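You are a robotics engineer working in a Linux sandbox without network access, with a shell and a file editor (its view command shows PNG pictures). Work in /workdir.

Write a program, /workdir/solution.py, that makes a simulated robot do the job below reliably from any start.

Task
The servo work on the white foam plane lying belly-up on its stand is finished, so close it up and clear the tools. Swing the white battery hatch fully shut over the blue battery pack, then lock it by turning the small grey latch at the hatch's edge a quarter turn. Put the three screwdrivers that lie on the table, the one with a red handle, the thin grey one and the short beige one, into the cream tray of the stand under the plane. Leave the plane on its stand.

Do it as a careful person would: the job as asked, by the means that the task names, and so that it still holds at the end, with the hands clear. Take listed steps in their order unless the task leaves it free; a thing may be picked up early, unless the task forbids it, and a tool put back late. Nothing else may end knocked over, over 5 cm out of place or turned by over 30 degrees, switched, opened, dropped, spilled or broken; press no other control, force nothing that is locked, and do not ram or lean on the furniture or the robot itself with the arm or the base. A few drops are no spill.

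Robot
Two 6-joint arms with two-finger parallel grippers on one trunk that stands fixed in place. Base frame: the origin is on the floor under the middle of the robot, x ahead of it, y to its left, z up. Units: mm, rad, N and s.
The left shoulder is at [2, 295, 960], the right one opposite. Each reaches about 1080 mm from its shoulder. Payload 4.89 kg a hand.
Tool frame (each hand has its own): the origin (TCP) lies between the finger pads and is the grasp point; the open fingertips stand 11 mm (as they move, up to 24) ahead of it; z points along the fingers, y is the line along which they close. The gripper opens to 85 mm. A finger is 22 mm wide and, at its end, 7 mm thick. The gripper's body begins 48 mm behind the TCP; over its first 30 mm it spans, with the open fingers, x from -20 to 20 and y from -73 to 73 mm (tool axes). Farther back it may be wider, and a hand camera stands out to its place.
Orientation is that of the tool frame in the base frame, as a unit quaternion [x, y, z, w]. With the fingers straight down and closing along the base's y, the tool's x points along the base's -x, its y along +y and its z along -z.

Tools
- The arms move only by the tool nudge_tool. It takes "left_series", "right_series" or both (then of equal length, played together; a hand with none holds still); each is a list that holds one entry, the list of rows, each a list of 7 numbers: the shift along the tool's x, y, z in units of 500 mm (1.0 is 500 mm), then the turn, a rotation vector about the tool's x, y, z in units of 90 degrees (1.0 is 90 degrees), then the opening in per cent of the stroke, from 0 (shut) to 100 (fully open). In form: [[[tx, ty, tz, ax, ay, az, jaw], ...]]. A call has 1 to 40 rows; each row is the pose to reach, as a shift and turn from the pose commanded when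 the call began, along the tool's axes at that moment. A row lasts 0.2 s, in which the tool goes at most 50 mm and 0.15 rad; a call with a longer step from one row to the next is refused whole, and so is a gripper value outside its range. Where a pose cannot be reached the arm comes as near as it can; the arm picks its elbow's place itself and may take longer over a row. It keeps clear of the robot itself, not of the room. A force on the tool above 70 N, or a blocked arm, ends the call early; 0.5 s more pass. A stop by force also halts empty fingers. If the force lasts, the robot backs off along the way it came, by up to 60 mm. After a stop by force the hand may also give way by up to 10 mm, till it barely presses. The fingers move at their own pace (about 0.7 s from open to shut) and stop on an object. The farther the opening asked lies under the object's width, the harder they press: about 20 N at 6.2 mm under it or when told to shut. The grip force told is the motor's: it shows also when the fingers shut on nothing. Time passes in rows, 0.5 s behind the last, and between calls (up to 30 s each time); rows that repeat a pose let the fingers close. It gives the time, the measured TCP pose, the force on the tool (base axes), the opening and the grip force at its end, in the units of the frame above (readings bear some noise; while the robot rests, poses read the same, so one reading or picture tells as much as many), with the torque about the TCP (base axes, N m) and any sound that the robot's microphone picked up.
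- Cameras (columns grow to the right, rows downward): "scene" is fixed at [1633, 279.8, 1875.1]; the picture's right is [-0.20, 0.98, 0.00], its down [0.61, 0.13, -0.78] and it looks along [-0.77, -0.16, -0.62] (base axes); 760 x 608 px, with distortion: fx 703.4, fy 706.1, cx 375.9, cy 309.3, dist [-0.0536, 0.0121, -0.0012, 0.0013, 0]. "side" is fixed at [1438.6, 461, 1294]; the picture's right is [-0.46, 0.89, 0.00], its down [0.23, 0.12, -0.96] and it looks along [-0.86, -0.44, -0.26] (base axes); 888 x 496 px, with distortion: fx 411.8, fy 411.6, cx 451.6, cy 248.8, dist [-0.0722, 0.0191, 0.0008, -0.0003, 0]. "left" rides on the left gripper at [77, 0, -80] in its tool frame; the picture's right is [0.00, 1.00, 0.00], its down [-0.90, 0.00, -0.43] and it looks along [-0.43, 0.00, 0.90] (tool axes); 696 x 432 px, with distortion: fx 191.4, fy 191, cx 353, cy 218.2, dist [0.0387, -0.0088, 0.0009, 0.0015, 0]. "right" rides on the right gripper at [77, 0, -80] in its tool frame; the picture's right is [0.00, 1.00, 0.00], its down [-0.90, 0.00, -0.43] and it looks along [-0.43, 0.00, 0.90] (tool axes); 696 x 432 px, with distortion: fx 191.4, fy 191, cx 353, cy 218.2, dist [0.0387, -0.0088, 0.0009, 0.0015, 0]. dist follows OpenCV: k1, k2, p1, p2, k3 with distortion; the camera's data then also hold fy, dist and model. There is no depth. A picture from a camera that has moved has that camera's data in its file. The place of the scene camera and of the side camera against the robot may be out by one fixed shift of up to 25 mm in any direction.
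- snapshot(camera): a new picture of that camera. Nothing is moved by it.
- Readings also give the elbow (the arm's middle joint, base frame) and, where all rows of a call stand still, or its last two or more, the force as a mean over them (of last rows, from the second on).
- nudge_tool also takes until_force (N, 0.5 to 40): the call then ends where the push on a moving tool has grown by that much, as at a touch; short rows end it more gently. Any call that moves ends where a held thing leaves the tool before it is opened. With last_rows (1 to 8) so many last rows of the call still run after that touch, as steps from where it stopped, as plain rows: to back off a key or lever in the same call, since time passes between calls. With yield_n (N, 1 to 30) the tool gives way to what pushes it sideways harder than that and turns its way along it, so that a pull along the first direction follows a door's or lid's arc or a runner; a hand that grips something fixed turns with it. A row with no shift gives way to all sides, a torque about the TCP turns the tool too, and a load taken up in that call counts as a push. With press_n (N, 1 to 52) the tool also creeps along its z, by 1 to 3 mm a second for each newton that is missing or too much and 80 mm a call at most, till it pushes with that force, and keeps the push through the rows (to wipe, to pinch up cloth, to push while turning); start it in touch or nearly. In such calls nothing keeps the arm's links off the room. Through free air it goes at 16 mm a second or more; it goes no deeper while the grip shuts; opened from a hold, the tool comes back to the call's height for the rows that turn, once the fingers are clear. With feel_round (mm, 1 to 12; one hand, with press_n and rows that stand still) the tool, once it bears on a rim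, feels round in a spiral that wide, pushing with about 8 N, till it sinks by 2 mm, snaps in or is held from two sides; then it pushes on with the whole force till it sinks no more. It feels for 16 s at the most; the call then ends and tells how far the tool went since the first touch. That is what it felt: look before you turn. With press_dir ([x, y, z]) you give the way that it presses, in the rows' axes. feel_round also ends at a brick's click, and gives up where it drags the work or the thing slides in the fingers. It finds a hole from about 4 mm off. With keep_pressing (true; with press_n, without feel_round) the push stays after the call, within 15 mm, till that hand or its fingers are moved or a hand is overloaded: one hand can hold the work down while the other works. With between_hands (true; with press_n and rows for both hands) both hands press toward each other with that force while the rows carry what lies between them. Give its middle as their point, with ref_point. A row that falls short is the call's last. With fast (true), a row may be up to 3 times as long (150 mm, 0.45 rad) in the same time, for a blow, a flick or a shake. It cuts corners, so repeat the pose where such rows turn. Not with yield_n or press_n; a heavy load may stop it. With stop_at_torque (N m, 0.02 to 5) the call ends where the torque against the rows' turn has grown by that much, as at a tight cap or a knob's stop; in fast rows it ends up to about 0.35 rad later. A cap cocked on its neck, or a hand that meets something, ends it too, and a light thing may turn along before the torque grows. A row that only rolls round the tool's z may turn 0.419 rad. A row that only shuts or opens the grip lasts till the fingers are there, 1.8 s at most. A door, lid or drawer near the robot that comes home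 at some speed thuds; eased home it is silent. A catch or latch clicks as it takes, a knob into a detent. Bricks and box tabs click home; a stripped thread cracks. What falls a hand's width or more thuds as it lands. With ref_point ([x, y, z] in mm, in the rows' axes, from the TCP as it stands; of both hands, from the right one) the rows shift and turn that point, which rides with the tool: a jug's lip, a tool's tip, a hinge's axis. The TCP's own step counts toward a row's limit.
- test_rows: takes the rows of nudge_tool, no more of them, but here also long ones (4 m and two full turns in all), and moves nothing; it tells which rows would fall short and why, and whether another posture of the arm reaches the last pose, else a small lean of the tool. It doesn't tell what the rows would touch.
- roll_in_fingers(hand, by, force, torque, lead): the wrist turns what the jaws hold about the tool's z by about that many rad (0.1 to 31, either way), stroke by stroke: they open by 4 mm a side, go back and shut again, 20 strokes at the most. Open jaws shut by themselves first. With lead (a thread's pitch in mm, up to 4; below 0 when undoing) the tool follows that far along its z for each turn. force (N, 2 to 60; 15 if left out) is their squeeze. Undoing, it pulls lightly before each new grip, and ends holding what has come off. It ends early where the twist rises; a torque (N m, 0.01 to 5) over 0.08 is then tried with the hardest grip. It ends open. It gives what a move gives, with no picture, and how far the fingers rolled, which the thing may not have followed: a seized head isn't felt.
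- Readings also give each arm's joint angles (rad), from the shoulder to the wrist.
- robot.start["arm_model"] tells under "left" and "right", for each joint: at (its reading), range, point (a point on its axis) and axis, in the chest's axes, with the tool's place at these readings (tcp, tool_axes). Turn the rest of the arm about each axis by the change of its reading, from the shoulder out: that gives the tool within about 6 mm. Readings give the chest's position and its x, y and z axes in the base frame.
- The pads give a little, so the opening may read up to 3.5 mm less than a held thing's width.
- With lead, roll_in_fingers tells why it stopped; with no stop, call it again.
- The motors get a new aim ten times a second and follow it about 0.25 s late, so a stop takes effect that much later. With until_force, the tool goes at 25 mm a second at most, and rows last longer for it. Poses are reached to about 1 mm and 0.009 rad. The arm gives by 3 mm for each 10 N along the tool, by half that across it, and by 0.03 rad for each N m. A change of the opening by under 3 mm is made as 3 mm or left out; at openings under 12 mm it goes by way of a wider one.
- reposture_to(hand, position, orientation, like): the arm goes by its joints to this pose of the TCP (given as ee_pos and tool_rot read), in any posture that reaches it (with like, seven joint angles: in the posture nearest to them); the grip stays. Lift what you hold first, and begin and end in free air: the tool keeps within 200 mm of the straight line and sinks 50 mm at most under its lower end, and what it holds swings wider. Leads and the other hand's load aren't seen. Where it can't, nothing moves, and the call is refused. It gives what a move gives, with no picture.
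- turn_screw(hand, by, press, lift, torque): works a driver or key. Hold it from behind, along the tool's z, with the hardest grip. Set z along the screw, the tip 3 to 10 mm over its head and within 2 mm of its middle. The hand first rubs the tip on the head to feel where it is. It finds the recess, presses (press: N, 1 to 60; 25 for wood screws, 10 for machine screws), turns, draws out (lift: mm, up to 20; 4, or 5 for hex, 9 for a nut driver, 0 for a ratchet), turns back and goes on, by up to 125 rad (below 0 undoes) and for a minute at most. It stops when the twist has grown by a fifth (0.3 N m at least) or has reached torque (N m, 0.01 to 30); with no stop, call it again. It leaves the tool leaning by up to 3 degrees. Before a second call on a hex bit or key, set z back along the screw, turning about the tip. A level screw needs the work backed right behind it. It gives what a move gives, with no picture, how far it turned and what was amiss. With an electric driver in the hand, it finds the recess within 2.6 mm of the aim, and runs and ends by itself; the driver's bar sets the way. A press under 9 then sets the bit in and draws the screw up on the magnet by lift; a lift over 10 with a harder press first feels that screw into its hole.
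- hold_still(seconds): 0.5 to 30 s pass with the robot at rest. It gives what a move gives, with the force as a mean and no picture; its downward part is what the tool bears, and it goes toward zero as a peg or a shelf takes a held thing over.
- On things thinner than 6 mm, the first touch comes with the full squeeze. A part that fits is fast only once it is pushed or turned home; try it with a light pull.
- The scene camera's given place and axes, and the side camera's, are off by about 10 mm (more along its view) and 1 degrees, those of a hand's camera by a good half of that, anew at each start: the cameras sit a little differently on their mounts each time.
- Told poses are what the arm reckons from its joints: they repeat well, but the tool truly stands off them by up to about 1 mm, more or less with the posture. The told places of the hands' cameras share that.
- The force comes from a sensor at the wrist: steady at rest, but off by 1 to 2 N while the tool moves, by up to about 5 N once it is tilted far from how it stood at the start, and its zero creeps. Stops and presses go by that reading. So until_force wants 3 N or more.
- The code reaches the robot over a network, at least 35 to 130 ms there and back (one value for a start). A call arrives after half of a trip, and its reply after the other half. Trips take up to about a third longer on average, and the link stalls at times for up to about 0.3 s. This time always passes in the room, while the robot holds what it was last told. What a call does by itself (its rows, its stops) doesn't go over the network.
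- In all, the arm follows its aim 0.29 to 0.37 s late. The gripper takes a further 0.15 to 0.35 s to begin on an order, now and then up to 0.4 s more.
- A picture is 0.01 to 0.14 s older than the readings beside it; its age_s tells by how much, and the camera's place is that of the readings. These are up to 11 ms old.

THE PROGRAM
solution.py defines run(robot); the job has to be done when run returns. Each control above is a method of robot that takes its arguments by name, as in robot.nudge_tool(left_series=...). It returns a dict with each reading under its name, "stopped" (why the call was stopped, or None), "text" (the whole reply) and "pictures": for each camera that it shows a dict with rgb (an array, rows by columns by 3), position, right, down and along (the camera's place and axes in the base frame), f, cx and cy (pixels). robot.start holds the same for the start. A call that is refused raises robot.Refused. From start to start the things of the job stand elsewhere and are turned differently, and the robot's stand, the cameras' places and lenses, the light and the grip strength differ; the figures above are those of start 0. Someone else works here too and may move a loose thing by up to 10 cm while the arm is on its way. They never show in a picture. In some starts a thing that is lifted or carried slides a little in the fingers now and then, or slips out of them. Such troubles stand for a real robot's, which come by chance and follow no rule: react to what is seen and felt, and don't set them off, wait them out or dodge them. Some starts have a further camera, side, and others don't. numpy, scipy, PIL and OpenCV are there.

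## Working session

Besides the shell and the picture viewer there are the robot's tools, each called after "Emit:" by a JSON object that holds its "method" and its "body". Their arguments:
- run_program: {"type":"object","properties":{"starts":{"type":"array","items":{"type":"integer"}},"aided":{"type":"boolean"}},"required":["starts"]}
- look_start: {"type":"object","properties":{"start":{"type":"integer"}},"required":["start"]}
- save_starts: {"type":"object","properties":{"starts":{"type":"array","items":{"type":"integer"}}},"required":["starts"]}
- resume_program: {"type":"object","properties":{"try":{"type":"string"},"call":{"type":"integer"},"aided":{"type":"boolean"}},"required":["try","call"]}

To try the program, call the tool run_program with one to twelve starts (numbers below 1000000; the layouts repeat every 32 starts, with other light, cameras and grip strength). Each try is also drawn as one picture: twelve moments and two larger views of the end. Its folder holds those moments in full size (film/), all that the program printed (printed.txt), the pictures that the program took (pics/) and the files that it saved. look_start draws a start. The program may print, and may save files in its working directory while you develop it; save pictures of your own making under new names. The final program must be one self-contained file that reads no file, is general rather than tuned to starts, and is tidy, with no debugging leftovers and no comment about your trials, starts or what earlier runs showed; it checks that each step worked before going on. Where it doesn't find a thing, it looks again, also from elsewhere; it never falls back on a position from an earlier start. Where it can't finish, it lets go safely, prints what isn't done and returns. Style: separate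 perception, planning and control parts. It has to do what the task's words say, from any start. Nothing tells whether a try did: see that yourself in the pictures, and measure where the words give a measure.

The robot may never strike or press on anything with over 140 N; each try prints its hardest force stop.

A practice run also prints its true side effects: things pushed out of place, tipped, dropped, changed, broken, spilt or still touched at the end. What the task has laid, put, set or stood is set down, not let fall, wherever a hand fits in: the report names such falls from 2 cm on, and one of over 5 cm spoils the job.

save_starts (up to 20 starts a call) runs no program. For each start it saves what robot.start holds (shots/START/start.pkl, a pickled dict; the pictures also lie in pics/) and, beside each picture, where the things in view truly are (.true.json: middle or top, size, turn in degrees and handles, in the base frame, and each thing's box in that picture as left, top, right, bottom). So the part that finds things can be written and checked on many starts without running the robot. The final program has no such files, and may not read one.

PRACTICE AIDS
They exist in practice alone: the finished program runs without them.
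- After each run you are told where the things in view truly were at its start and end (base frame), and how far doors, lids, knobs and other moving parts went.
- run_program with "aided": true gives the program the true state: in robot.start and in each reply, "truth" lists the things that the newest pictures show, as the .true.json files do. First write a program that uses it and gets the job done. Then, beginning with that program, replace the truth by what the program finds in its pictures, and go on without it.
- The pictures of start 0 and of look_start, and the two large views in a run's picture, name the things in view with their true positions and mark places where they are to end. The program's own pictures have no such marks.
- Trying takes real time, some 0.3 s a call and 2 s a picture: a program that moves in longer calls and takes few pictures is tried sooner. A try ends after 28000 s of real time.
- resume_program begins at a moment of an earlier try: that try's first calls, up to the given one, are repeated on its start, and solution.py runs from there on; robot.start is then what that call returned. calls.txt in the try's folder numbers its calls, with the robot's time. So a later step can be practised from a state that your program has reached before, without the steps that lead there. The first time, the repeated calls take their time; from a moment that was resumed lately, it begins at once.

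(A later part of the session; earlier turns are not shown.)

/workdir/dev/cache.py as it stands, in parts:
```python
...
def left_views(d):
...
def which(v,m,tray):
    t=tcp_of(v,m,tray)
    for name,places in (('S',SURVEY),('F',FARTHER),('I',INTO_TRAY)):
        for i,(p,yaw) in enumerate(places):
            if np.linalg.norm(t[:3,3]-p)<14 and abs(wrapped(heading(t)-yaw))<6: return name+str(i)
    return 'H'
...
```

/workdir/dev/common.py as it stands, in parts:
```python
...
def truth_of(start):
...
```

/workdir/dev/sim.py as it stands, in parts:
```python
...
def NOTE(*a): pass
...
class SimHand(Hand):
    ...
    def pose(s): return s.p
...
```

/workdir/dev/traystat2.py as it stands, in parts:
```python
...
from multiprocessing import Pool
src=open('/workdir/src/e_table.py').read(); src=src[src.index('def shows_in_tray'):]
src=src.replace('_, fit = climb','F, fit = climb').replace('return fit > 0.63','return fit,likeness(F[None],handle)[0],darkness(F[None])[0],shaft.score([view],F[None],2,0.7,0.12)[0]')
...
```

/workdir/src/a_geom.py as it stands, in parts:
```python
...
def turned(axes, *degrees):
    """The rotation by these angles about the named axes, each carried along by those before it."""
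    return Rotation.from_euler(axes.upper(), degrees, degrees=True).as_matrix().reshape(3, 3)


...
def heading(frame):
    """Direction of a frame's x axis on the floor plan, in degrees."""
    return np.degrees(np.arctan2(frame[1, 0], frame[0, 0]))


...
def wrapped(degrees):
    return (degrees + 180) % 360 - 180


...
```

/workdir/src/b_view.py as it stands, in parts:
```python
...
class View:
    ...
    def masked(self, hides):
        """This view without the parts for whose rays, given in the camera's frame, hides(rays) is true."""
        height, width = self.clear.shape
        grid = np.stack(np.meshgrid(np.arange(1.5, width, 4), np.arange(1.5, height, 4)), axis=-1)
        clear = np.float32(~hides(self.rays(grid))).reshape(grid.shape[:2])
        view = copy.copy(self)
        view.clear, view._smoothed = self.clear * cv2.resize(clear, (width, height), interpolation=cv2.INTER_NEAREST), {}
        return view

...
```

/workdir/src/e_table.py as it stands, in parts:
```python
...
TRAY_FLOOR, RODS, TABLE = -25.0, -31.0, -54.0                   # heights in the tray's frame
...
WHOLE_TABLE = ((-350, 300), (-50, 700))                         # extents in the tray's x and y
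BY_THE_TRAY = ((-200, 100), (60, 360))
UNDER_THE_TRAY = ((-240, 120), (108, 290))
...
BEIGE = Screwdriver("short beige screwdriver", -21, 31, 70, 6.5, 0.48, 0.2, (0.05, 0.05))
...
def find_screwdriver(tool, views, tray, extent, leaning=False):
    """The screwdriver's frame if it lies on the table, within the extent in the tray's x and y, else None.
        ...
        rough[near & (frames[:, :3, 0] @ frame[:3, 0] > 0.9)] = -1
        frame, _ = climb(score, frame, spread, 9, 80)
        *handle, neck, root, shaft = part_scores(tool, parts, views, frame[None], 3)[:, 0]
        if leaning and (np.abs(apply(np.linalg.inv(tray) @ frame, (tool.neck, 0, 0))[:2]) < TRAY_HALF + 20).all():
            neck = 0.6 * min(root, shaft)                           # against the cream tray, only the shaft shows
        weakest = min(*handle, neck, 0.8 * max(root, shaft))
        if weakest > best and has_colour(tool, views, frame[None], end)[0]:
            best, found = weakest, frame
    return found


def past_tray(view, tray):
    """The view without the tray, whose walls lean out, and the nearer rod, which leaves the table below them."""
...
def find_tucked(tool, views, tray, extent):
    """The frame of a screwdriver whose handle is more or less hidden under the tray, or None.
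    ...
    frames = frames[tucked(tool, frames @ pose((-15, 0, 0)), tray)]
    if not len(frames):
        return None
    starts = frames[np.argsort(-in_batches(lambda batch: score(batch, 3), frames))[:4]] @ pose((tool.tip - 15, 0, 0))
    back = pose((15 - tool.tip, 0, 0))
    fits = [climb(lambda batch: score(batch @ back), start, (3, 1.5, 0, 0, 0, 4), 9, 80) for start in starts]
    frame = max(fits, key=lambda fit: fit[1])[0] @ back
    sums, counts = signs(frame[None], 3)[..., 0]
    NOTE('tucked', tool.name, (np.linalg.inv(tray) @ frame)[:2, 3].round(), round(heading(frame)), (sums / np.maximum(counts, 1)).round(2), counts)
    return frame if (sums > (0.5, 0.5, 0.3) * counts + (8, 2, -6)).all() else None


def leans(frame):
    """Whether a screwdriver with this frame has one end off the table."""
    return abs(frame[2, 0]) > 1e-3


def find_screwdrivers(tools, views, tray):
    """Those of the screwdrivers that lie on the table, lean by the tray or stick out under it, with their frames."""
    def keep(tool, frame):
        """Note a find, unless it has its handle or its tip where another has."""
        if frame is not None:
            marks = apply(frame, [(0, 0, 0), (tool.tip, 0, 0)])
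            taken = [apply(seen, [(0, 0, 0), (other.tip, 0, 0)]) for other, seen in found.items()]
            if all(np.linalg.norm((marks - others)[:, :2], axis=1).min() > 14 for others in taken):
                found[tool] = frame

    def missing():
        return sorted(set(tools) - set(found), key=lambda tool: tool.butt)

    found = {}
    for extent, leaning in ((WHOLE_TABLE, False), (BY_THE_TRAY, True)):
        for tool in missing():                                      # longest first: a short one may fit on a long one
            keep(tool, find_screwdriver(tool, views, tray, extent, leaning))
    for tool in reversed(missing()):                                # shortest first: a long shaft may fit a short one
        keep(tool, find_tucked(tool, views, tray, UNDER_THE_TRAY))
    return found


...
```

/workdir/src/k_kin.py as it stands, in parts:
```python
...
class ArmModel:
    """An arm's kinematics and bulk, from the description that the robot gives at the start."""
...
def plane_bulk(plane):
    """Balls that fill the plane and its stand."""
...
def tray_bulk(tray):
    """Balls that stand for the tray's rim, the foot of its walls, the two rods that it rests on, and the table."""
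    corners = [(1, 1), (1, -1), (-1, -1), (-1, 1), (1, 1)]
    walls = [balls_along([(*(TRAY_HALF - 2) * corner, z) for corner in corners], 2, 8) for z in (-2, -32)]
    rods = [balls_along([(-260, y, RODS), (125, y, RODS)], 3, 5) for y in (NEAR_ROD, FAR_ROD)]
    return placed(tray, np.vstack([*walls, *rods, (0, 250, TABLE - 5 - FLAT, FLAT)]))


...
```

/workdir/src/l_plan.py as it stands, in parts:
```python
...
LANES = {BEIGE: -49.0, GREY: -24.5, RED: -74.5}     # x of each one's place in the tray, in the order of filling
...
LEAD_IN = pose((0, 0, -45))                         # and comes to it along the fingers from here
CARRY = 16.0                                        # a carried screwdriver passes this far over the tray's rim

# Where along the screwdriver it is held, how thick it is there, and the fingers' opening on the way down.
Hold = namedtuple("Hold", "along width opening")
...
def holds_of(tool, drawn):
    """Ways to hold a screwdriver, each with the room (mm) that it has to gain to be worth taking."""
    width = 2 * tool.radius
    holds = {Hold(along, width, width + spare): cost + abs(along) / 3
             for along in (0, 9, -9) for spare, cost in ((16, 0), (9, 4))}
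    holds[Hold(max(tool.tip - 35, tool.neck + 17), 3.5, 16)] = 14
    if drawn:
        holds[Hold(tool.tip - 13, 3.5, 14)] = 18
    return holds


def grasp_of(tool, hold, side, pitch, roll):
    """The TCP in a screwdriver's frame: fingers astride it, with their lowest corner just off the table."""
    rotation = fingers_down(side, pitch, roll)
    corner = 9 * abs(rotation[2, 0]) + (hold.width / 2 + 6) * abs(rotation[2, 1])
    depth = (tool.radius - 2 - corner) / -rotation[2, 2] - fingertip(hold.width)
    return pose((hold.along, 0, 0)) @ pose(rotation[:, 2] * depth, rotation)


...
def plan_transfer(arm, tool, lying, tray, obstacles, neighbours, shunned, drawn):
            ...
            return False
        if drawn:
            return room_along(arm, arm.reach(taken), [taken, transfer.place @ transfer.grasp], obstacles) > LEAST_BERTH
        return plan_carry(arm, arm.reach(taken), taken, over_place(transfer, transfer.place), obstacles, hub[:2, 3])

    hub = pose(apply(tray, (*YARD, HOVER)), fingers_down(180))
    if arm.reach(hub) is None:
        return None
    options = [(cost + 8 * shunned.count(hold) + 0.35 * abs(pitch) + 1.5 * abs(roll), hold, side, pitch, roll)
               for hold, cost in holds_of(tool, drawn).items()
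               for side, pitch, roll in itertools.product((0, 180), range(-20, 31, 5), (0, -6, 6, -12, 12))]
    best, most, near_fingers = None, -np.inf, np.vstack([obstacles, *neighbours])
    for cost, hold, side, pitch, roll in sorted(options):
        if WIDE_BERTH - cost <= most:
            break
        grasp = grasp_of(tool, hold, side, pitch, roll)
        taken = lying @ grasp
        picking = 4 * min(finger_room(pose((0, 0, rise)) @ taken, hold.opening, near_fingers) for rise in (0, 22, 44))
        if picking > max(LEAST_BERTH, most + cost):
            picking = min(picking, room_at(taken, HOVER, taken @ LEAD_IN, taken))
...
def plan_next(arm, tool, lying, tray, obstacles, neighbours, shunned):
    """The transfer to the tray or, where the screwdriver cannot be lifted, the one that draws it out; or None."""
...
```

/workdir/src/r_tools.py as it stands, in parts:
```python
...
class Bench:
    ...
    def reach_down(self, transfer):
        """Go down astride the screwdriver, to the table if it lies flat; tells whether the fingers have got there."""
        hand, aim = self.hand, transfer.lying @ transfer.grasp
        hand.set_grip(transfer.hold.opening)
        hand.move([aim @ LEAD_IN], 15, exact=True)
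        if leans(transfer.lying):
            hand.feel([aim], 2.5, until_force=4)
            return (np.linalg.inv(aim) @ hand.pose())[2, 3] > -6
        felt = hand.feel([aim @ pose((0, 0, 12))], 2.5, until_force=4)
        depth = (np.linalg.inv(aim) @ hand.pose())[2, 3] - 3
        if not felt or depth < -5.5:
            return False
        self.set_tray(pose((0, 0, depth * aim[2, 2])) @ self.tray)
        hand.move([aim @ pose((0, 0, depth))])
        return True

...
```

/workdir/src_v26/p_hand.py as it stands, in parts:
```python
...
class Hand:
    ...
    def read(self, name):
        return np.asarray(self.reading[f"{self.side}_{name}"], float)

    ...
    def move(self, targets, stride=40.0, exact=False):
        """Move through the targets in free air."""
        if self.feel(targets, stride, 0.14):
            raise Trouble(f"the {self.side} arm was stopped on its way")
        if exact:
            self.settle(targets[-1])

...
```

```bash
cd /workdir && cat > dev/tuck2.py <<'E'
exec(open('/workdir/dev/cache.py').read().split("def _one")[0])
np.set_printoptions(precision=2)
import io,contextlib
def where(T,f): return 'None' if f is None else '%s slope %.0f yaw %.0f'%((np.linalg.inv(T)@f)[:3,3].round(),np.degrees(np.arcsin(f[2,0])),heading(f))
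def groups(V,m,T):
    out=[];cur=[]
    for k,v in V.items():
        w=which(v,m,T)
        if w[0] in 'SF':
            if cur and (cur[-1][1][0]!=w[0] or w in [c[1] for c in cur]): out.append(cur); cur=[]
            cur.append((k,w))
        elif cur: out.append(cur); cur=[]
    if cur: out.append(cur)
    return [g for g in out if len(g)>=3]
def one(d):
    V,m,T=left_views(d); s=io.StringIO()
    with contextlib.redirect_stdout(s):
        print('##',d)
        for g in groups(V,m,T):
            vs=[V[k] for k,w in g]
            for t in LANES:
                f=find_screwdriver(t,vs,T,WHOLE_TABLE)
                if f is None:
                    l=find_screwdriver(t,vs,T,BY_THE_TRAY,True); u=find_tucked(t,vs,T,UNDER_THE_TRAY)
                    if l is not None or u is not None: print('  ',g[0],t.name,'LEAN',where(T,l),'TUCK',where(T,u))
    return s.getvalue()
if __name__=='__main__':
    from multiprocessing import Pool
    ds=sorted(sum([glob.glob(a) for a in sys.argv[1:]],[]))
    with Pool(2) as p:
        for r in p.imap(one,ds): print(r,flush=True)
E
time python3 dev/tuck2.py 'runs/023_*' 'runs/024_*' > out/tuck2a.txt 2>&1; cut -c1-150 out/tuck2a.txt | head -150
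```

```text
## runs/023_start616
tucked short beige screwdriver [-28.  69.] 68 [0.85 0.91 0.  ] [ 3. 13.  0.]
   (107, 'S1') short beige screwdriver LEAN [-23. 178. -31.] slope 57 yaw -111 TUCK None
tucked thin grey screwdriver [86. 75.] 139 [0.57 0.93 0.  ] [ 3. 10.  0.]
   (107, 'S1') thin grey screwdriver LEAN [-25. 173. -23.] slope 63 yaw -117 TUCK None
tucked short beige screwdriver [-63. 119.] 3 [0.45 0.61 0.  ] [14. 17.  0.]
tucked thin grey screwdriver [81. 93.] 147 [0.48 0.66 0.  ] [ 9. 22.  0.]
   (114, 'S3') thin grey screwdriver LEAN [-24. 172. -22.] slope 61 yaw -115 TUCK None
tucked short beige screwdriver [98. 76.] 124 [0.89 0.94 0.  ] [4. 5. 0.]
tucked thin grey screwdriver [-6. 72.] 84 [0.26 0.76 0.  ] [41. 18.  0.]
   (123, 'F0') thin grey screwdriver LEAN [-24. 170. -24.] slope 59 yaw -112 TUCK None
tucked short beige screwdriver [-54. 128.] 56 [ 0.4   0.76 -0.02] [72. 18. 20.]
   (146, 'S2') short beige screwdriver LEAN [-27. 174. -32.] slope 61 yaw -104 TUCK None
tucked thin grey screwdriver [-52.  25.] 55 [0.28 0.44 0.  ] [ 4. 12.  0.]
tucked short beige screwdriver [ 39. 117.] 162 [0.96 1.   0.12] [10.  6.  5.]
tucked thin grey screwdriver [-6. 20.] 50 [0.78 0.87 0.  ] [2. 6. 0.]
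   (153, 'F0') thin grey screwdriver LEAN [-28. 168. -23.] slope 62 yaw -106 TUCK None
tucked short beige screwdriver [58. 96.] 13 [0.71 0.68 0.  ] [ 6. 12.  0.]
tucked thin grey screwdriver [129.   7.] 85 [0.46 0.76 0.  ] [ 4. 14.  0.]
tucked red screwdriver [17. 66.] 20 [0.71 0.76 0.  ] [ 4. 12.  0.]

## runs/024_start1
tucked short beige screwdriver [125.  55.] 86 [0.9  0.87 0.  ] [ 2. 11.  0.]
tucked short beige screwdriver [86. 76.] 119 [0.83 0.75 0.  ] [6. 7. 0.]
tucked short beige screwdriver [55. 93.] 13 [0.74 0.92 0.  ] [4. 6. 0.]
tucked thin grey screwdriver [120.   5.] 81 [0.7  0.85 0.  ] [ 2. 12.  0.]
tucked short beige screwdriver [24. 78.] 29 [0.   0.94 0.  ] [0. 6. 0.]
tucked thin grey screwdriver [-36.  39.] 34 [0.84 0.   0.  ] [1. 0. 0.]
tucked short beige screwdriver [-61. 140.] 88 [0.88 0.79 0.01] [96. 24. 47.]
tucked thin grey screwdriver [-78. 296.] -97 [0.78 0.83 1.  ] [96. 24. 64.]
   (114, 'S3') thin grey screwdriver LEAN None TUCK [-78. 296. -46.] slope 0 yaw -97
tucked short beige screwdriver [-100.   49.] 83 [0.91 0.92 0.56] [ 4. 12.  6.]
tucked thin grey screwdriver [-95.  -2.] 83 [0.87 0.92 0.91] [ 3. 11.  1.]
tucked red screwdriver [-89.   3.] 87 [0.86 0.92 0.  ] [ 2. 12.  0.]

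## runs/024_start12
tucked thin grey screwdriver [-27.  60.] 81 [0.36 0.97 0.  ] [54. 24.  0.]
   (60, 'S3') thin grey screwdriver LEAN [-37. 209. -32.] slope 31 yaw -95 TUCK None
tucked thin grey screwdriver [-260.   41.] 50 [0.32 0.99 0.05] [40. 19. 18.]
tucked thin grey screwdriver [-129.  115.] 149 [0.51 0.61 0.  ] [85. 18. 43.]
tucked red screwdriver [-131.  119.] 150 [ 0.6   0.62 -0.  ] [86. 18. 41.]
tucked thin grey screwdriver [-260.   41.] 49 [0.29 1.   0.05] [42. 18. 18.]
tucked red screwdriver [-7. 52.] 140 [0.8  0.95 0.  ] [ 3. 10.  0.]

## runs/024_start2
tucked short beige screwdriver [105.  53.] 69 [0. 0. 0.] [0. 0. 0.]
tucked thin grey screwdriver [96.  3.] 69 [0.67 0.   0.  ] [1. 0. 0.]
tucked short beige screwdriver [95. 74.] 121 [0.74 0.84 0.  ] [3. 5. 0.]
tucked thin grey screwdriver [-32.  38.] 35 [0. 0. 0.] [0. 0. 0.]
tucked short beige screwdriver [177.  93.] 142 [0.81 0.   0.05] [10.  0.  8.]
tucked thin grey screwdriver [-69. 259.] -102 [-0.    0.    0.88] [94.  0. 64.]
tucked short beige screwdriver [-100.   51.] 83 [0.92 0.92 0.71] [ 9. 12.  7.]
tucked thin grey screwdriver [-99.  -1.] 82 [0.91 0.93 0.79] [ 5. 10.  7.]
tucked red screwdriver [201. 119.] 121 [ 0.59  0.95 -0.  ] [74. 24. 36.]

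## runs/024_start7
tucked short beige screwdriver [-75.  85.] 78 [0.46 0.57 0.  ] [55. 24.  0.]
tucked short beige screwdriver [-87.  72.] 72 [0.49 0.43 0.  ] [19. 18.  0.]
tucked short beige screwdriver [-85.  82.] 69 [0.47 0.59 0.  ] [42. 24.  0.]
tucked thin grey screwdriver [-84.  65.] 72 [0.33 0.86 0.  ] [59. 24.  0.]
tucked short beige screwdriver [-80.  66.] 79 [0.8  0.69 0.  ] [ 5. 12.  0.]
tucked thin grey screwdriver [-80.  15.] 78 [0.8  0.99 0.  ] [4. 6. 0.]
   (86, 'F0') thin grey screwdriver LEAN [-67. 185. -21.] slope 79 yaw 63 TUCK None
tucked thin grey screwdriver [-137.  108.] 49 [0.65 0.77 0.  ] [96. 24. 39.]
tucked red screwdriver [-156.   88.] 44 [ 0.59  0.99 -0.  ] [96. 24. 38.]
tucked thin grey screwdriver [-165.   88.] 40 [0.45 0.84 0.01] [71. 18. 19.]
tucked red screwdriver [-162.   91.] 40 [0.52 0.92 0.  ] [71. 18. 22.]
tucked thin grey screwdriver [-137.  108.] 49 [0.67 0.72 0.01] [96. 24. 42.]
tucked red screwdriver [-157.   90.] 43 [ 0.62  0.98 -0.  ] [96. 24. 42.]
tucked thin grey screwdriver [-136.  107.] 50 [0.65 0.77 0.01] [96. 24. 39.]
tucked red screwdriver [-154.   88.] 45 [ 0.59  0.99 -0.  ] [96. 24. 38.]
tucked thin grey screwdriver [-135.  106.] 50 [0.62 0.75 0.01] [96. 24. 39.]
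tucked red screwdriver [-152.   87.] 46 [ 0.58  0.99 -0.  ] [96. 24. 42.]
tucked thin grey screwdriver [-134.  106.] 50 [0.59 0.73 0.01] [96. 24. 35.]
tucked red screwdriver [-132.  109.] 51 [0.58 0.7  0.  ] [96. 24. 40.]
tucked thin grey screwdriver [-133.  106.] 50 [0.61 0.71 0.02] [96. 24. 37.]
tucked red screwdriver [-150.   86.] 46 [ 0.56  0.99 -0.  ] [96. 24. 40.]
tucked thin grey screwdriver [-132.  106.] 50 [0.59 0.83 0.03] [96. 24. 35.]
tucked red screwdriver [-153.   88.] 43 [ 0.58  0.97 -0.  ] [95. 24. 44.]
tucked thin grey screwdriver [-172.  104.] 53 [0.61 0.99 0.  ] [96. 24. 40.]
tucked red screwdriver [-192.   77.] 49 [ 0.65  0.98 -0.  ] [96. 24. 34.]
tucked thin grey screwdriver [-186.   68.] 54 [ 0.59  0.94 -0.01] [95. 24. 32.]
tucked red screwdriver [-182.   73.] 55 [0.7  0.99 0.  ] [96. 24. 36.]
tucked thin grey screwdriver [-172.  106.] 49 [0.61 0.99 0.01] [96. 24. 40.]
tucked red screwdriver [-183.   74.] 54 [ 0.69  0.97 -0.  ] [96. 24. 38.]

## runs/024_start9
tucked short beige screwdriver [-41. 170.] 128 [0.69 0.47 0.  ] [96. 24. 64.]
tucked short beige screwdriver [156.  73.] 113 [0.58 0.82 0.08] [10.  6.  8.]
tucked thin grey screwdriver [47. 30.] 42 [0.96 0.89 0.  ] [1. 3. 0.]
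tucked short beige screwdriver [-17.  93.] 140 [0.72 0.78 0.  ] [ 4. 12.  0.]
tucked thin grey screwdriver [-23.  59.] 22 [0.77 0.85 0.  ] [3. 9. 0.]
tucked short beige screwdriver [156.  72.] 112 [0.54 0.62 0.25] [ 8.  3. 11.]
tucked thin grey screwdriver [139.  12.] 89 [0.46 0.   0.92] [1. 0. 3.]
tucked red screwdriver [196. 116.] 117 [ 0.54  0.91 -0.02] [73. 24. 36.]
tucked short beige screwdriver [-4. 87.] 134 [0.13 0.87 0.  ] [2. 7. 0.]
tucked thin grey screwdriver [-24.  39.] 35 [0.81 0.85 0.  ] [1. 2. 0.]
tucked red screwdriver [21. 17.] 61 [0.67 0.86 0.  ] [1. 2. 0.]
tucked short beige screwdriver [127.  60.] 87 [0.   0.76 0.  ] [0. 6. 0.]
tucked thin grey screwdriver [ 0. 53.] 139 [0.69 0.   0.  ] [1. 0. 0.]
tucked red screwdriver [198. 116.] 118 [ 0.51  0.79 -0.02] [72. 20. 36.]

real	1m41.427s
user	2m47.082s
sys	0m4.154s
```

```bash
cd /workdir && python3 - <<'E'
import re
p='src/e_table.py'; s=open(p).read()
s=s.replace("""    NOTE('tucked', tool.name, (np.linalg.inv(tray) @ frame)[:2, 3].round(), round(heading(frame)), (sums / np.maximum(counts, 1)).round(2), counts)
    return frame if (sums > (0.5, 0.5, 0.3) * counts + (8, 2, -6)).all() else None
""","""    return frame if (sums > (0.35, 0.5, 0.3) * counts + (9, 2, -6)).all() else None
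""")
old=s[s.index("    found = {}\n    for extent, leaning in"):s.index("    return found\n\n\ndef find_again")]
new='''    found = {}
    for tool in missing():                                          # longest first: a short one may fit on a long one
        keep(tool, find_screwdriver(tool, views, tray, WHOLE_TABLE))
    for tool in reversed(missing()):                                # shortest first: a long shaft may fit a short one
        keep(tool, find_tucked(tool, views, tray, UNDER_THE_TRAY))
    for tool in missing():
        keep(tool, find_screwdriver(tool, views, tray, BY_THE_TRAY, leaning=True))
'''
s=s.replace(old,new)
s=s.replace('"""Those of the screwdrivers that lie on the table, lean by the tray or stick out under it, with their frames."""','"""Those of the screwdrivers that lie on the table, stick out under the tray or lean by it, with their frames."""')
open(p,'w').write(s)
E
cat dev/simshift.py; cat dev/sim.py | head -70
```

```text
from sim import *
if __name__=='__main__':
    start=int(sys.argv[1]); tool={'b':BEIGE,'g':GREY,'r':RED}[sys.argv[2]]
    g=list(range(-105,106,15))
    jobs=[(start,tool,(x,y)) for y in g[::-1] for x in g if x*x+y*y<=104**2 and y<=0]
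    with mp.Pool(2) as pool: R=dict(zip([j[2] for j in jobs],pool.map(trial,jobs,1)))
    tr=truth_of(start); L=np.linalg.inv(tr['tray'])@tr[tool]
    print(start,tool.name,L[:3,3],heading(L),'max time',max(r[2] for r in R.values()))
    print('     '+''.join('%7d'%(L[0,3]+x) for x in g))
    for y in g[::-1]:
        row=''
        for x in g:
            if (x,y) not in R: row+='       '; continue
            o,w,t,dr=R[x,y]
            row+='%7s'%('F'+o[0][5:8] if o[-1].startswith('FAIL') else ('' if dr is None else 'd%d:'%dr)+'%.0f'%w[0])
        print('%5d'%(L[1,3]+y)+row)
    print(set(o[0][-1] for o in R.values() if o[0][-1].startswith('FAIL')))
"""Kinematics-only stand-in: runs Bench.stow with true poses in place of perception."""
from common import *
import multiprocessing as mp
def NOTE(*a): pass
import common; common.NOTE=NOTE
class SimHand(Hand):
    def __init__(s,st,side):
        s.side=side; s.arm=ArmModel(st,side); s.q=s.arm.rest.copy(); s.grip=STROKE; s.obstacles=np.zeros((1,4)); s.yard=None; s.p=s.arm.tool.copy(); s.worst=(99,0); s.held=0; s.rows=0; s.floor=None; s.mount=TOLD_MOUNT; s.reading=None; s.calibrated=True
    def pose(s): return s.p
    def joints(s): return s.q
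    def opening(s): return max(s.grip,s.held)
    def play(s,poses,**o):
        for p in poses:
            q=s.arm.solve(p,s.q)
            if q is None: return False
            s.q,s.p=q,p; s.rows+=1
            g=s.arm.gaps(q,s.obstacles)
            if g.min()<s.worst[0]: s.worst=(round(g.min(),1),int(g.argmin()))
            if o and s.floor(p): return True
        return False
    def look(s): return None
    def calibrate(s): return []
def trial(job):
    start,tool,shift=job[:3]
    st=pickle.load(open(f'/workdir/shots/{start}/start.pkl','rb')); tr=truth_of(start)
    if len(job)>3:
        c=pose(tr['tray'][:3,3]); M=pose((*job[3][:2],0))@c@pose(rotation=turned('z',job[3][2]))@np.linalg.inv(c); tr={k:M@v for k,v in tr.items()}
    T=tr['tray']
    if shift is not None: tr[tool]=pose(T[:3,:3]@np.r_[shift,0])@tr[tool]
    hand=SimHand(st,'left'); state={'in':set()}
    common.find_tray=lambda *a:(T,0.7)
    common.find_screwdriver=lambda t,*a,**k:None if t in state['in'] else tr[t]
    common.find_tucked=lambda *a:None
    common.shows_in_tray=lambda t,*a:state['in'].add(t) or True
    pt=common.plan_next
    def planning(*a):
        t=pt(*a); state['t']=t
        if t: hand.held=t.hold.width; state['tool']=a[1]
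        return t
    common.plan_next=planning
    def floor(p):
        t=state['t']
        if t.drawn and hand.grip==0: tr[state['tool']]=t.place; state['drawn']=t; return False
        return p[2,3]<((t.place if hand.grip==0 else t.lying)@t.grasp)[2,3]-(0 if hand.grip==0 else 2)
    hand.floor=floor; out=[]; t0=time.time()
    try:
        b=Bench(hand,tr['plane'])
        for t in LANES:
            if shift is None or t==tool:
                b.stow(t); k=state['t']; e=Rotation.from_matrix(k.grasp[:3,:3]).as_euler('ZYX',degrees=True); z=(k.place@k.grasp)[:3,2]@T[:3,:3]
                out.append('%g/%g s%.0f p%.0f r%.0f t%.0f'%(k.hold.along,k.hold.opening,abs(e[0]),e[1],wrapped(e[2]-180),np.degrees(z[0])))
    except Trouble as e: out.append('FAIL '+str(e))
    common.plan_next=pt
    return out,hand.worst,round(time.time()-t0,1),state.get('drawn') and state['drawn'].hold.along
if __name__=='__main__':
    with mp.Pool(os.cpu_count()) as pool:
        for s,r in enumerate(pool.map(trial,[(s,None,None) for s in range(32)])): print(s,' | '.join(r[0]),float(r[1][0]),r[1][1],r[2])
```

```bash
cd /workdir && cat > dev/tuck3.py <<'E'
from sim import *
st=pickle.load(open('/workdir/shots/7/start.pkl','rb')); 
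for start in (7,30,0):
    st=pickle.load(open(f'/workdir/shots/{start}/start.pkl','rb')); tr=truth_of(start); T=tr['tray']
    arm=ArmModel(st,'left'); obs=np.vstack([plane_bulk(tr['plane']),tray_bulk(T)])
    for x,y,yaw in ((-160,114,125),(-157,108,127),(-163,114,129),(-178,121,123),(-156,110,145),(-116,113,134),(-88,112,129),(-59,137,150),(-140,104,135)):
        L=T@pose((x,y,TABLE+6),turned('z',yaw-heading(T)))
        t=plan_next(arm,BEIGE,L,T,obs,[],[])
        if t is None: print(start,x,y,None); continue
        e=Rotation.from_matrix(t.grasp[:3,:3]).as_euler('ZYX',degrees=True)
        print(start,x,y,t.drawn,t.hold,'s%.0f p%.0f r%.0f'%(abs(e[0]),e[1],wrapped(e[2]-180)))
E
python3 dev/tuck3.py; sed -n '/def fingertip/,/^def arm/p' src/k_kin.py | head -70
```

```text
7 -160 114 True Hold(along=48, width=3.5, opening=16) s0 p-25 r6
7 -157 108 True Hold(along=48, width=3.5, opening=16) s0 p-25 r6
7 -163 114 True Hold(along=48, width=3.5, opening=16) s0 p-25 r12
7 -178 121 False Hold(along=48, width=3.5, opening=16) s180 p-25 r-6
7 -156 110 True Hold(along=57, width=3.5, opening=14) s0 p-30 r0
7 -116 113 True Hold(along=48, width=3.5, opening=16) s180 p-25 r-6
7 -88 112 True Hold(along=48, width=3.5, opening=16) s180 p-30 r0
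7 -59 137 True Hold(along=57, width=3.5, opening=14) s180 p-30 r-6
7 -140 104 True Hold(along=48, width=3.5, opening=16) s0 p-20 r6
30 -160 114 True Hold(along=48, width=3.5, opening=16) s0 p-25 r6
30 -157 108 True Hold(along=48, width=3.5, opening=16) s0 p-25 r6
30 -163 114 True Hold(along=48, width=3.5, opening=16) s0 p-25 r12
30 -178 121 False Hold(along=48, width=3.5, opening=16) s180 p-25 r-6
30 -156 110 True Hold(along=57, width=3.5, opening=14) s0 p-30 r0
30 -116 113 True Hold(along=48, width=3.5, opening=16) s180 p-25 r-6
30 -88 112 True Hold(along=48, width=3.5, opening=16) s180 p-30 r0
30 -59 137 True Hold(along=57, width=3.5, opening=14) s180 p-30 r-6
30 -140 104 True Hold(along=48, width=3.5, opening=16) s0 p-20 r6
0 -160 114 True Hold(along=48, width=3.5, opening=16) s0 p-25 r6
0 -157 108 True Hold(along=48, width=3.5, opening=16) s0 p-25 r6
0 -163 114 True Hold(along=48, width=3.5, opening=16) s0 p-25 r12
0 -178 121 False Hold(along=48, width=3.5, opening=16) s180 p-30 r-12
0 -156 110 True Hold(along=57, width=3.5, opening=14) s0 p-30 r0
0 -116 113 True Hold(along=48, width=3.5, opening=16) s180 p-25 r-6
0 -88 112 True Hold(along=48, width=3.5, opening=16) s180 p-30 r0
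0 -59 137 True Hold(along=57, width=3.5, opening=14) s180 p-30 r-6
0 -140 104 True Hold(along=48, width=3.5, opening=16) s0 p-20 r6
```

```bash
cd /workdir && cat src/k_kin.py | sed -n 60,139p; cat src/a_geom.py | sed -n 1,61p
```

```text
    def reach(self, target):
        """The joint angles, in the arm's first posture, for a target with the fingers about down; or None."""
        joints = self.solve(pose(target[:3, 3], fingers_down(180)), self.rest)
        if joints is None:
            joints = self.rest
        roll = wrapped(np.degrees(joints[5]) + np.sign(self.axes[5] @ self.tool[:3, 2]) * (180 - heading(target)))
        return self.solve(target, np.r_[joints[:5], np.radians(roll)])

    def gaps(self, joints, balls):
        """For each part of the arm, its distance from the nearest ball (rows of x, y, z and radius)."""
        ends = apply(self.links(joints)[self.carriers], self.ends)
        return capsule_gaps(ends[:, 0], ends[:, 1], balls).min(axis=1) - self.radii


def capsule_gaps(starts, ends, balls):
    """Distances from each line segment to each ball's surface."""
    along = (ends - starts)[:, None]
    offsets = balls[None, :, :3] - starts[:, None]
    share = np.clip((offsets * along).sum(axis=2) / (along * along).sum(axis=2), 0, 1)
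    return np.linalg.norm(offsets - share[..., None] * along, axis=2) - balls[:, 3]


def balls_along(corners, radius, spacing=12.0):
    """Balls in a row along a line with these corners."""
    corners = np.asarray(corners, float)
    rows = [np.linspace(a, b, int(np.linalg.norm(b - a) / spacing) + 2) for a, b in zip(corners, corners[1:])]
    centres = np.vstack(rows)
    return np.column_stack([centres, np.full(len(centres), radius)])


def placed(frame, balls):
    """The balls, given in the frame, in the base frame."""
    return np.column_stack([apply(frame, balls[:, :3]), balls[:, 3]])


def plane_bulk(plane):
    """Balls that fill the plane and its stand."""
    body = [balls_along([(-330, 0, -65), (-90, 0, -55)], 38, 25), balls_along([(-440, 0, -70), (-330, 0, -65)], 18),
            balls_along([(232, 0, 0), (228, 0, 65)], 28), balls_along([(290, 0, -70), (345, 0, -70)], 45, 25)]
    for side in (1, -1):
        body += [balls_along([(-80, side * 26, z), (270, side * 26, z)], 26, 20) for z in (-28, -62, -96)]
        body += [balls_along([(-60, side * 24, -125), (110, side * 24, -130)], 26, 20),
                 balls_along([(-20, side * 25, -4), (-22, side * 115, 72)], 3),
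                 balls_along([(-22 + 22 * np.cos(a), side * 126, 72 + 22 * np.sin(a)) for a in np.arange(8) * 0.9], 11),
                 balls_along([(-462, side * 35, -78), (-449, side * 196, -78), (-382, side * 198, -78),
                              (-370, side * 186, -78), (-333, side * 30, -78)], 5, 10),
                 balls_along([(-410, side * 30, -78), (-410, side * 190, -78)], 5, 20)]
    stand = []
    for x in (-182, 218):
        cradle = [(156, -305), (136, -147), (180, -97), (177, -72), (146, -62), (-18, -127), (-99, -20), (-124, -42),
                  (-87, -152), (-104, -305)]
        stand += [balls_along([(x, y, z) for y, z in cradle], 13), balls_along([(x, -105, -325), (x, 162, -325)], 21)]
    upright = levelled(plane) @ pose(rotation=turned("z", -2))
    return np.vstack([placed(plane, np.vstack(body)), placed(upright, np.vstack(stand))])


def tray_bulk(tray):
    """Balls that stand for the tray's rim, the foot of its walls, the two rods that it rests on, and the table."""
    corners = [(1, 1), (1, -1), (-1, -1), (-1, 1), (1, 1)]
    walls = [balls_along([(*(TRAY_HALF - 2) * corner, z) for corner in corners], 2, 8) for z in (-2, -32)]
    rods = [balls_along([(-260, y, RODS), (125, y, RODS)], 3, 5) for y in (NEAR_ROD, FAR_ROD)]
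    return placed(tray, np.vstack([*walls, *rods, (0, 250, TABLE - 5 - FLAT, FLAT)]))


def screwdriver_bulk(tool, lying):
    """Balls that fill a screwdriver."""
    handle = balls_along([(tool.butt + tool.radius, 0, 0), (tool.neck - tool.radius, 0, 0)], tool.radius + 0.5, 4)
    return placed(lying, np.vstack([handle, balls_along([(tool.neck, 0, 0), (tool.tip, 0, 0)], 2, 4)]))


def finger_room(tcp, opening, balls):
    """Distance of the nearest ball from the fingers, which thicken toward the knuckles, and the gap between them."""
    balls = balls[balls[:, 3] < FLAT]                               # the fingers are meant to reach the table
    x, y, z = apply(np.linalg.inv(tcp), balls[:, :3]).T
    height = fingertip(opening) - z
    top = height + balls[:, 3]
    beyond = np.array([np.abs(x) - np.interp(top, (36, 42), (11, 19)),
                       np.abs(y) - opening / 2 - np.interp(top, (5, 7, 36, 48), (6.6, 12.5, 12.5, 33)),
                       np.abs(height - 50) - 50])
    return (np.linalg.norm(np.maximum(beyond, 0), axis=0) + np.minimum(beyond.max(axis=0), 0) - balls[:, 3]).min()
import copy
import itertools
from collections import namedtuple

import cv2
import numpy as np
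from scipy.optimize import least_squares
from scipy.spatial.transform import Rotation


# ======================================================================== geometry

def unit(v):
    v = np.asarray(v, float)
    return v / np.linalg.norm(v, axis=-1, keepdims=True)


def pose(position=(0, 0, 0), rotation=None):
    """A 4 x 4 pose; a stack of positions and rotations gives a stack of poses."""
    position = np.asarray(position, float)
    out = np.zeros(position.shape[:-1] + (4, 4))
    out[..., :3, :3] = np.eye(3) if rotation is None else rotation
    out[..., :3, 3] = position
    out[..., 3, 3] = 1
    return out


def turned(axes, *degrees):
    """The rotation by these angles about the named axes, each carried along by those before it."""
    return Rotation.from_euler(axes.upper(), degrees, degrees=True).as_matrix().reshape(3, 3)


def displaced(steps):
    """Poses from rows of a shift (mm) and a rotation vector (degrees)."""
    steps = np.asarray(steps, float)
    return pose(steps[..., :3], Rotation.from_rotvec(np.radians(steps[..., 3:])).as_matrix())


def apply(poses, points):
    """The points, given in the frame of each pose, in the frame that the poses are given in."""
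    points = np.asarray(points, float)
    shift = poses[..., :3, 3] if points.ndim == 1 else poses[..., None, :3, 3]
    return points @ np.swapaxes(poses[..., :3, :3], -1, -2) + shift


def heading(frame):
    """Direction of a frame's x axis on the floor plan, in degrees."""
    return np.degrees(np.arctan2(frame[1, 0], frame[0, 0]))


def levelled(frame):
    return pose(frame[:3, 3], turned("z", heading(frame)))


def wrapped(degrees):
    return (degrees + 180) % 360 - 180


def fingers_down(yaw, pitch=0.0, roll=0.0):
    """Tool rotation with the fingers down and its x along yaw, then tipped about its y and its x."""
    return turned("zx", yaw, 180) @ turned("yx", pitch, roll)
```

```bash
cd /workdir && python3 - <<'E'
p='src/l_plan.py'; s=open(p).read()
s=s.replace("""CARRY = 16.0                                        # a carried screwdriver passes this far over the tray's rim
""","""CARRY = 16.0                                        # a carried screwdriver passes this far over the tray's rim
SHAFT = 3.5                                         # thickness of a screwdriver's shaft
""")
s=s.replace("tool.neck + 17), 3.5, 16)]","tool.neck + 17), SHAFT, 16)]").replace("Hold(tool.tip - 13, 3.5, 14)","Hold(tool.tip - 13, SHAFT, 14)")
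old=s[s.index("    options = [(cost + 8 * shunned"):s.index("    best, most, near_fingers")]
new='''    options = [(cost + 8 * shunned.count(hold) + lean_cost(hold, pitch, roll), hold, side, pitch, roll)
               for hold, cost in holds_of(tool, drawn).items()
               for side, pitch, roll in itertools.product((0, 180), range(-20, 31, 5), (0, -6, 6, -12, 12))]
'''
s=s.replace(old,new)
s=s.replace('''def grasp_of(tool, hold''','''def lean_cost(hold, pitch, roll):
    """The room (mm) that a lean of the hand has to gain. A roll lifts one finger, which may then pass over a shaft."""
    return 0.35 * abs(pitch) + (3 if hold.width == SHAFT else 1.5) * abs(roll)


def grasp_of(tool, hold''')
open(p,'w').write(s)
p='src/r_tools.py'; s=open(p).read()
s=s.replace("""        hand.move([aim @ pose((0, 0, depth))])
""","""        if transfer.hold.width == SHAFT:
            depth += 1                                              # a shaft is pinched right at the table
        hand.move([aim @ pose((0, 0, depth))])
""")
open(p,'w').write(s)
p='src/b_view.py'; s=open(p).read()
s=s.replace("""        view.clear, view._smoothed = self.clear * cv2.resize(clear, (width, height), interpolation=cv2.INTER_NEAREST), {}
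""","""        view.clear = self.clear * cv2.resize(clear, (width, height), interpolation=cv2.INTER_NEAREST)
        view._smoothed = {}
""")
open(p,'w').write(s)
E
python3 dev/tuck3.py | head -9; awk 'length>120{print FILENAME": "FNR}' src/*.py
cat > dev/tuck4.py <<'E'
exec(open('/workdir/dev/tuck2.py').read().split("def one(")[0])
def one(d):
    V,m,T=left_views(d); s=io.StringIO()
    if V is None: return d
    with contextlib.redirect_stdout(s):
        print('##',d)
        for g in groups(V,m,T):
            F=find_screwdrivers(LANES,[V[k] for k,w in g],T)
            print('  ',g[0],' | '.join(t.name.split()[-2]+' '+where(T,f) for t,f in F.items() if ALL or t==BEIGE or leans(f)))
    return s.getvalue()
ALL=False
if __name__=='__main__':
    from multiprocessing import Pool
    ds=sorted(sum([glob.glob(a) for a in sys.argv[1:]],[]))
    with Pool(2) as p:
        for r in p.imap(one,ds): print(r,end='',flush=True)
E
time python3 dev/tuck4.py 'runs/028_*' 'runs/023_*' 2>&1 | cut -c1-150
```

```text
7 -160 114 True Hold(along=48, width=3.5, opening=16) s0 p-25 r6
7 -157 108 True Hold(along=48, width=3.5, opening=16) s0 p-25 r6
7 -163 114 True Hold(along=48, width=3.5, opening=16) s0 p-25 r6
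7 -178 121 False Hold(along=48, width=3.5, opening=16) s180 p-25 r-6
7 -156 110 True Hold(along=57, width=3.5, opening=14) s0 p-30 r0
7 -116 113 True Hold(along=57, width=3.5, opening=14) s180 p20 r0
7 -88 112 True Hold(along=48, width=3.5, opening=16) s180 p-30 r0
7 -59 137 True Hold(along=57, width=3.5, opening=14) s180 p-30 r-6
7 -140 104 True Hold(along=48, width=3.5, opening=16) s0 p-20 r6
## runs/023_start616
   (107, 'S1') grey [-25. 173. -23.] slope 63 yaw -117
   (114, 'S3') grey [-24. 172. -22.] slope 61 yaw -115
   (123, 'F0') grey [-24. 170. -24.] slope 59 yaw -112
   (146, 'S2') beige [-27. 174. -32.] slope 61 yaw -104
   (153, 'F0') grey [-28. 168. -23.] slope 62 yaw -106
   (201, 'S3') 
## runs/028_start1063
   (4, 'S0') beige [-127.  199.  -48.] slope 0 yaw 134
   (25, 'S3') beige [-127.  199.  -48.] slope 0 yaw 134
   (47, 'S3') beige [-126.  199.  -48.] slope 0 yaw 132
   (76, 'S3') beige [-56. 135. -48.] slope 0 yaw 128
   (103, 'S3') beige [-56. 200. -48.] slope 0 yaw 126
   (125, 'S3') beige [-61. 162. -48.] slope 0 yaw 122
   (151, 'S3') beige [-64. 204. -48.] slope 0 yaw 121
   (172, 'S3') beige [-160.  108.  -48.] slope 0 yaw 127
## runs/028_start1273
   (4, 'S0') beige [-126.  199.  -48.] slope 0 yaw 135
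   (28, 'S3') beige [-89. 111. -48.] slope 0 yaw 129
   (58, 'S3') beige [-88. 199. -48.] slope 0 yaw 129
   (81, 'S3') beige [-106.  117.  -48.] slope 0 yaw 139
   (108, 'S3') beige [-104.  199.  -48.] slope 0 yaw 140
   (131, 'S3') beige [-53. 146. -48.] slope 0 yaw 127
   (156, 'S3') beige [-51. 201. -48.] slope 0 yaw 127
   (177, 'S3') beige [-112.  134.  -48.] slope 0 yaw 122
## runs/028_start2365
   (4, 'S0') beige [-125.  198.  -48.] slope 0 yaw 135
   (27, 'S3') beige [-119.  200.  -48.] slope 0 yaw 142
   (53, 'S3') beige [-60. 138. -48.] slope 0 yaw 151
   (63, 'F0') beige [-60. 137. -48.] slope 0 yaw 150
## runs/028_start2398
   (4, 'S0') beige [-125.  198.  -48.] slope 0 yaw 135
   (30, 'S3') beige [-78. 119. -48.] slope 0 yaw 135
   (62, 'S3') beige [-77. 202. -48.] slope 0 yaw 136
   (85, 'S3') beige [-60. 148. -48.] slope 0 yaw 133
   (112, 'S3') beige [-58. 201. -48.] slope 0 yaw 133
   (132, 'S3') beige [-57. 201. -48.] slope 0 yaw 134
   (154, 'S3') beige [-90. 140. -48.] slope 0 yaw 146
## runs/028_start96
   (4, 'S0') beige [-126.  199.  -48.] slope 0 yaw 135
   (30, 'S3') beige [-116.  111.  -48.] slope 0 yaw 132
   (62, 'S3') beige [-113.  199.  -48.] slope 0 yaw 130
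   (84, 'S3') beige [-113.  198.  -48.] slope 0 yaw 135
   (106, 'S3') beige [-53. 163. -48.] slope 0 yaw 144
   (128, 'S3') beige [-53. 163. -48.] slope 0 yaw 144
   (145, 'S3') beige [-53. 163. -48.] slope 0 yaw 144
real	1m24.068s
user	2m39.478s
sys	0m2.688s
```

```bash
cd /workdir && ls runs | cut -c1-3 | uniq -c | tr '\n' ' '; cat > dev/tuck5.py <<'E'
exec(open('/workdir/dev/tuck2.py').read().split("def one(")[0])
src=open('/workdir/src/e_table.py').read()
src=src.replace("    return frame if (sums > (0.35","    MARG.append((tool.name.split()[-2],(np.linalg.inv(tray)@frame)[:2,3].round(),(sums-((0.35, 0.5, 0.3) * counts + (9, 2, -6))).round(1),counts))\n    return frame if (sums > (0.35")
MARG=[]; exec(src)
def one(d):
    V,m,T=left_views(d); s=io.StringIO()
    if V is None: return d+' none\n'
    with contextlib.redirect_stdout(s):
        g=groups(V,m,T)[-1]; MARG.clear()
        F=find_screwdrivers(LANES,[V[k] for k,w in g],T)
        worst=max(MARG,key=lambda x:x[2].min()) if MARG else None
        print(d[5:],g[0][0],' | '.join(t.name.split()[-2]+' '+where(T,f) for t,f in F.items()),*(worst or ()))
    return s.getvalue()
if __name__=='__main__':
    from multiprocessing import Pool
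    ds=sorted(sum([glob.glob(a) for a in sys.argv[1:]],[]))
    with Pool(2) as p:
        for r in p.imap(one,ds): print(r,end='',flush=True)
E
time python3 dev/tuck5.py 'runs/026_*' 'runs/022_*' 'runs/021_*' 'runs/020_*' 2>&1 | cut -c1-150
```

```text
      1 003       1 004       1 005       1 006       1 007       4 008       1 009       6 010       2 011      12 012       1 014       4 015      12 016      12 017       2 018      12 019       2 020       2 021      12 022       1 023       5 024       1 025      12 026       1 027       5 028 runs/020_start527 none
runs/020_start546 none
runs/021_start527 none
runs/021_start546 none
022_start1007 127  red [102.  11.] [-9.1  2.9  6. ] [ 2. 12.  0.]
022_start1028 130  beige [118.  57.] [-8.3  2.1  6. ] [ 3. 11.  0.]
022_start1063 149  red [199. 117.] [ 7.7  6.7 -5.2] [80. 24. 36.]
022_start1098 129  grey [121.   7.] [-9.4  0.   6. ] [3. 6. 0.]
022_start1133 151  red [-41.  15.] [-8.7 -1.6  6. ] [1. 3. 0.]
022_start1168 128  beige [ 50. 108.] [-6.3  0.7  6. ] [5. 6. 0.]
022_start1203 149  beige [ 50. 114.] [-7.8  0.2  6. ] [3. 6. 0.]
022_start1238 129  red [199. 116.] [ 7.9  7.7 -4.6] [78. 24. 33.]
022_start1273 129  beige [ 60. 121.] [-5.4  0.   6. ] [7. 7. 0.]
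022_start1308 130  beige [134.  61.] [-6.4  3.8  6.6] [ 8. 16.  2.]
022_start1343 131  red [187. 123.] [11.3 -1.5 -6.9] [84. 24. 38.]
022_start1359 150  beige [186.  95.] [-3.9 -1.1  4.2] [35. 12. 20.]
026_start2016 151  red [200. 120.] [11.5  6.2 -6. ] [72. 18. 39.]
026_start2051 148  beige [137.  65.] [-8.4 -1.3  6.2] [2. 6. 1.]
026_start2086 126  beige [135.  62.] [-8.1 -0.2  6.3] [2. 4. 1.]
026_start2121 147  grey [ 15. 118.] [-8.1 -0.3  6. ] [2. 6. 0.]
026_start2156 151  red [196. 118.] [ 8.   5.9 -6. ] [74. 24. 38.]
026_start2190 177 beige [-106.  122.  -48.] slope 0 yaw 135 beige [-106.  122.] [50.8 10.  20.5] [96. 24. 31.]
026_start2225 128  beige [117.  60.] [-7.1  0.6  6. ] [5. 6. 0.]
026_start2260 130  red [199. 113.] [10.5  8.1 -4.9] [73. 24. 33.]
026_start2295 130  red [-42.  19.] [-8.1 -1.   6. ] [2. 3. 0.]
026_start2330 129  beige [139.  56.] [-6.9  2.1  6.4] [ 7. 10.  2.]
026_start2365 174  beige [95. 60.] [-8.2  1.4  6. ] [ 3. 10.  0.]
026_start2398 131  beige [122.  57.] [-8.2  2.1  6. ] [ 5. 15.  0.]
real	1m7.751s
user	2m5.865s
sys	0m3.780s
```

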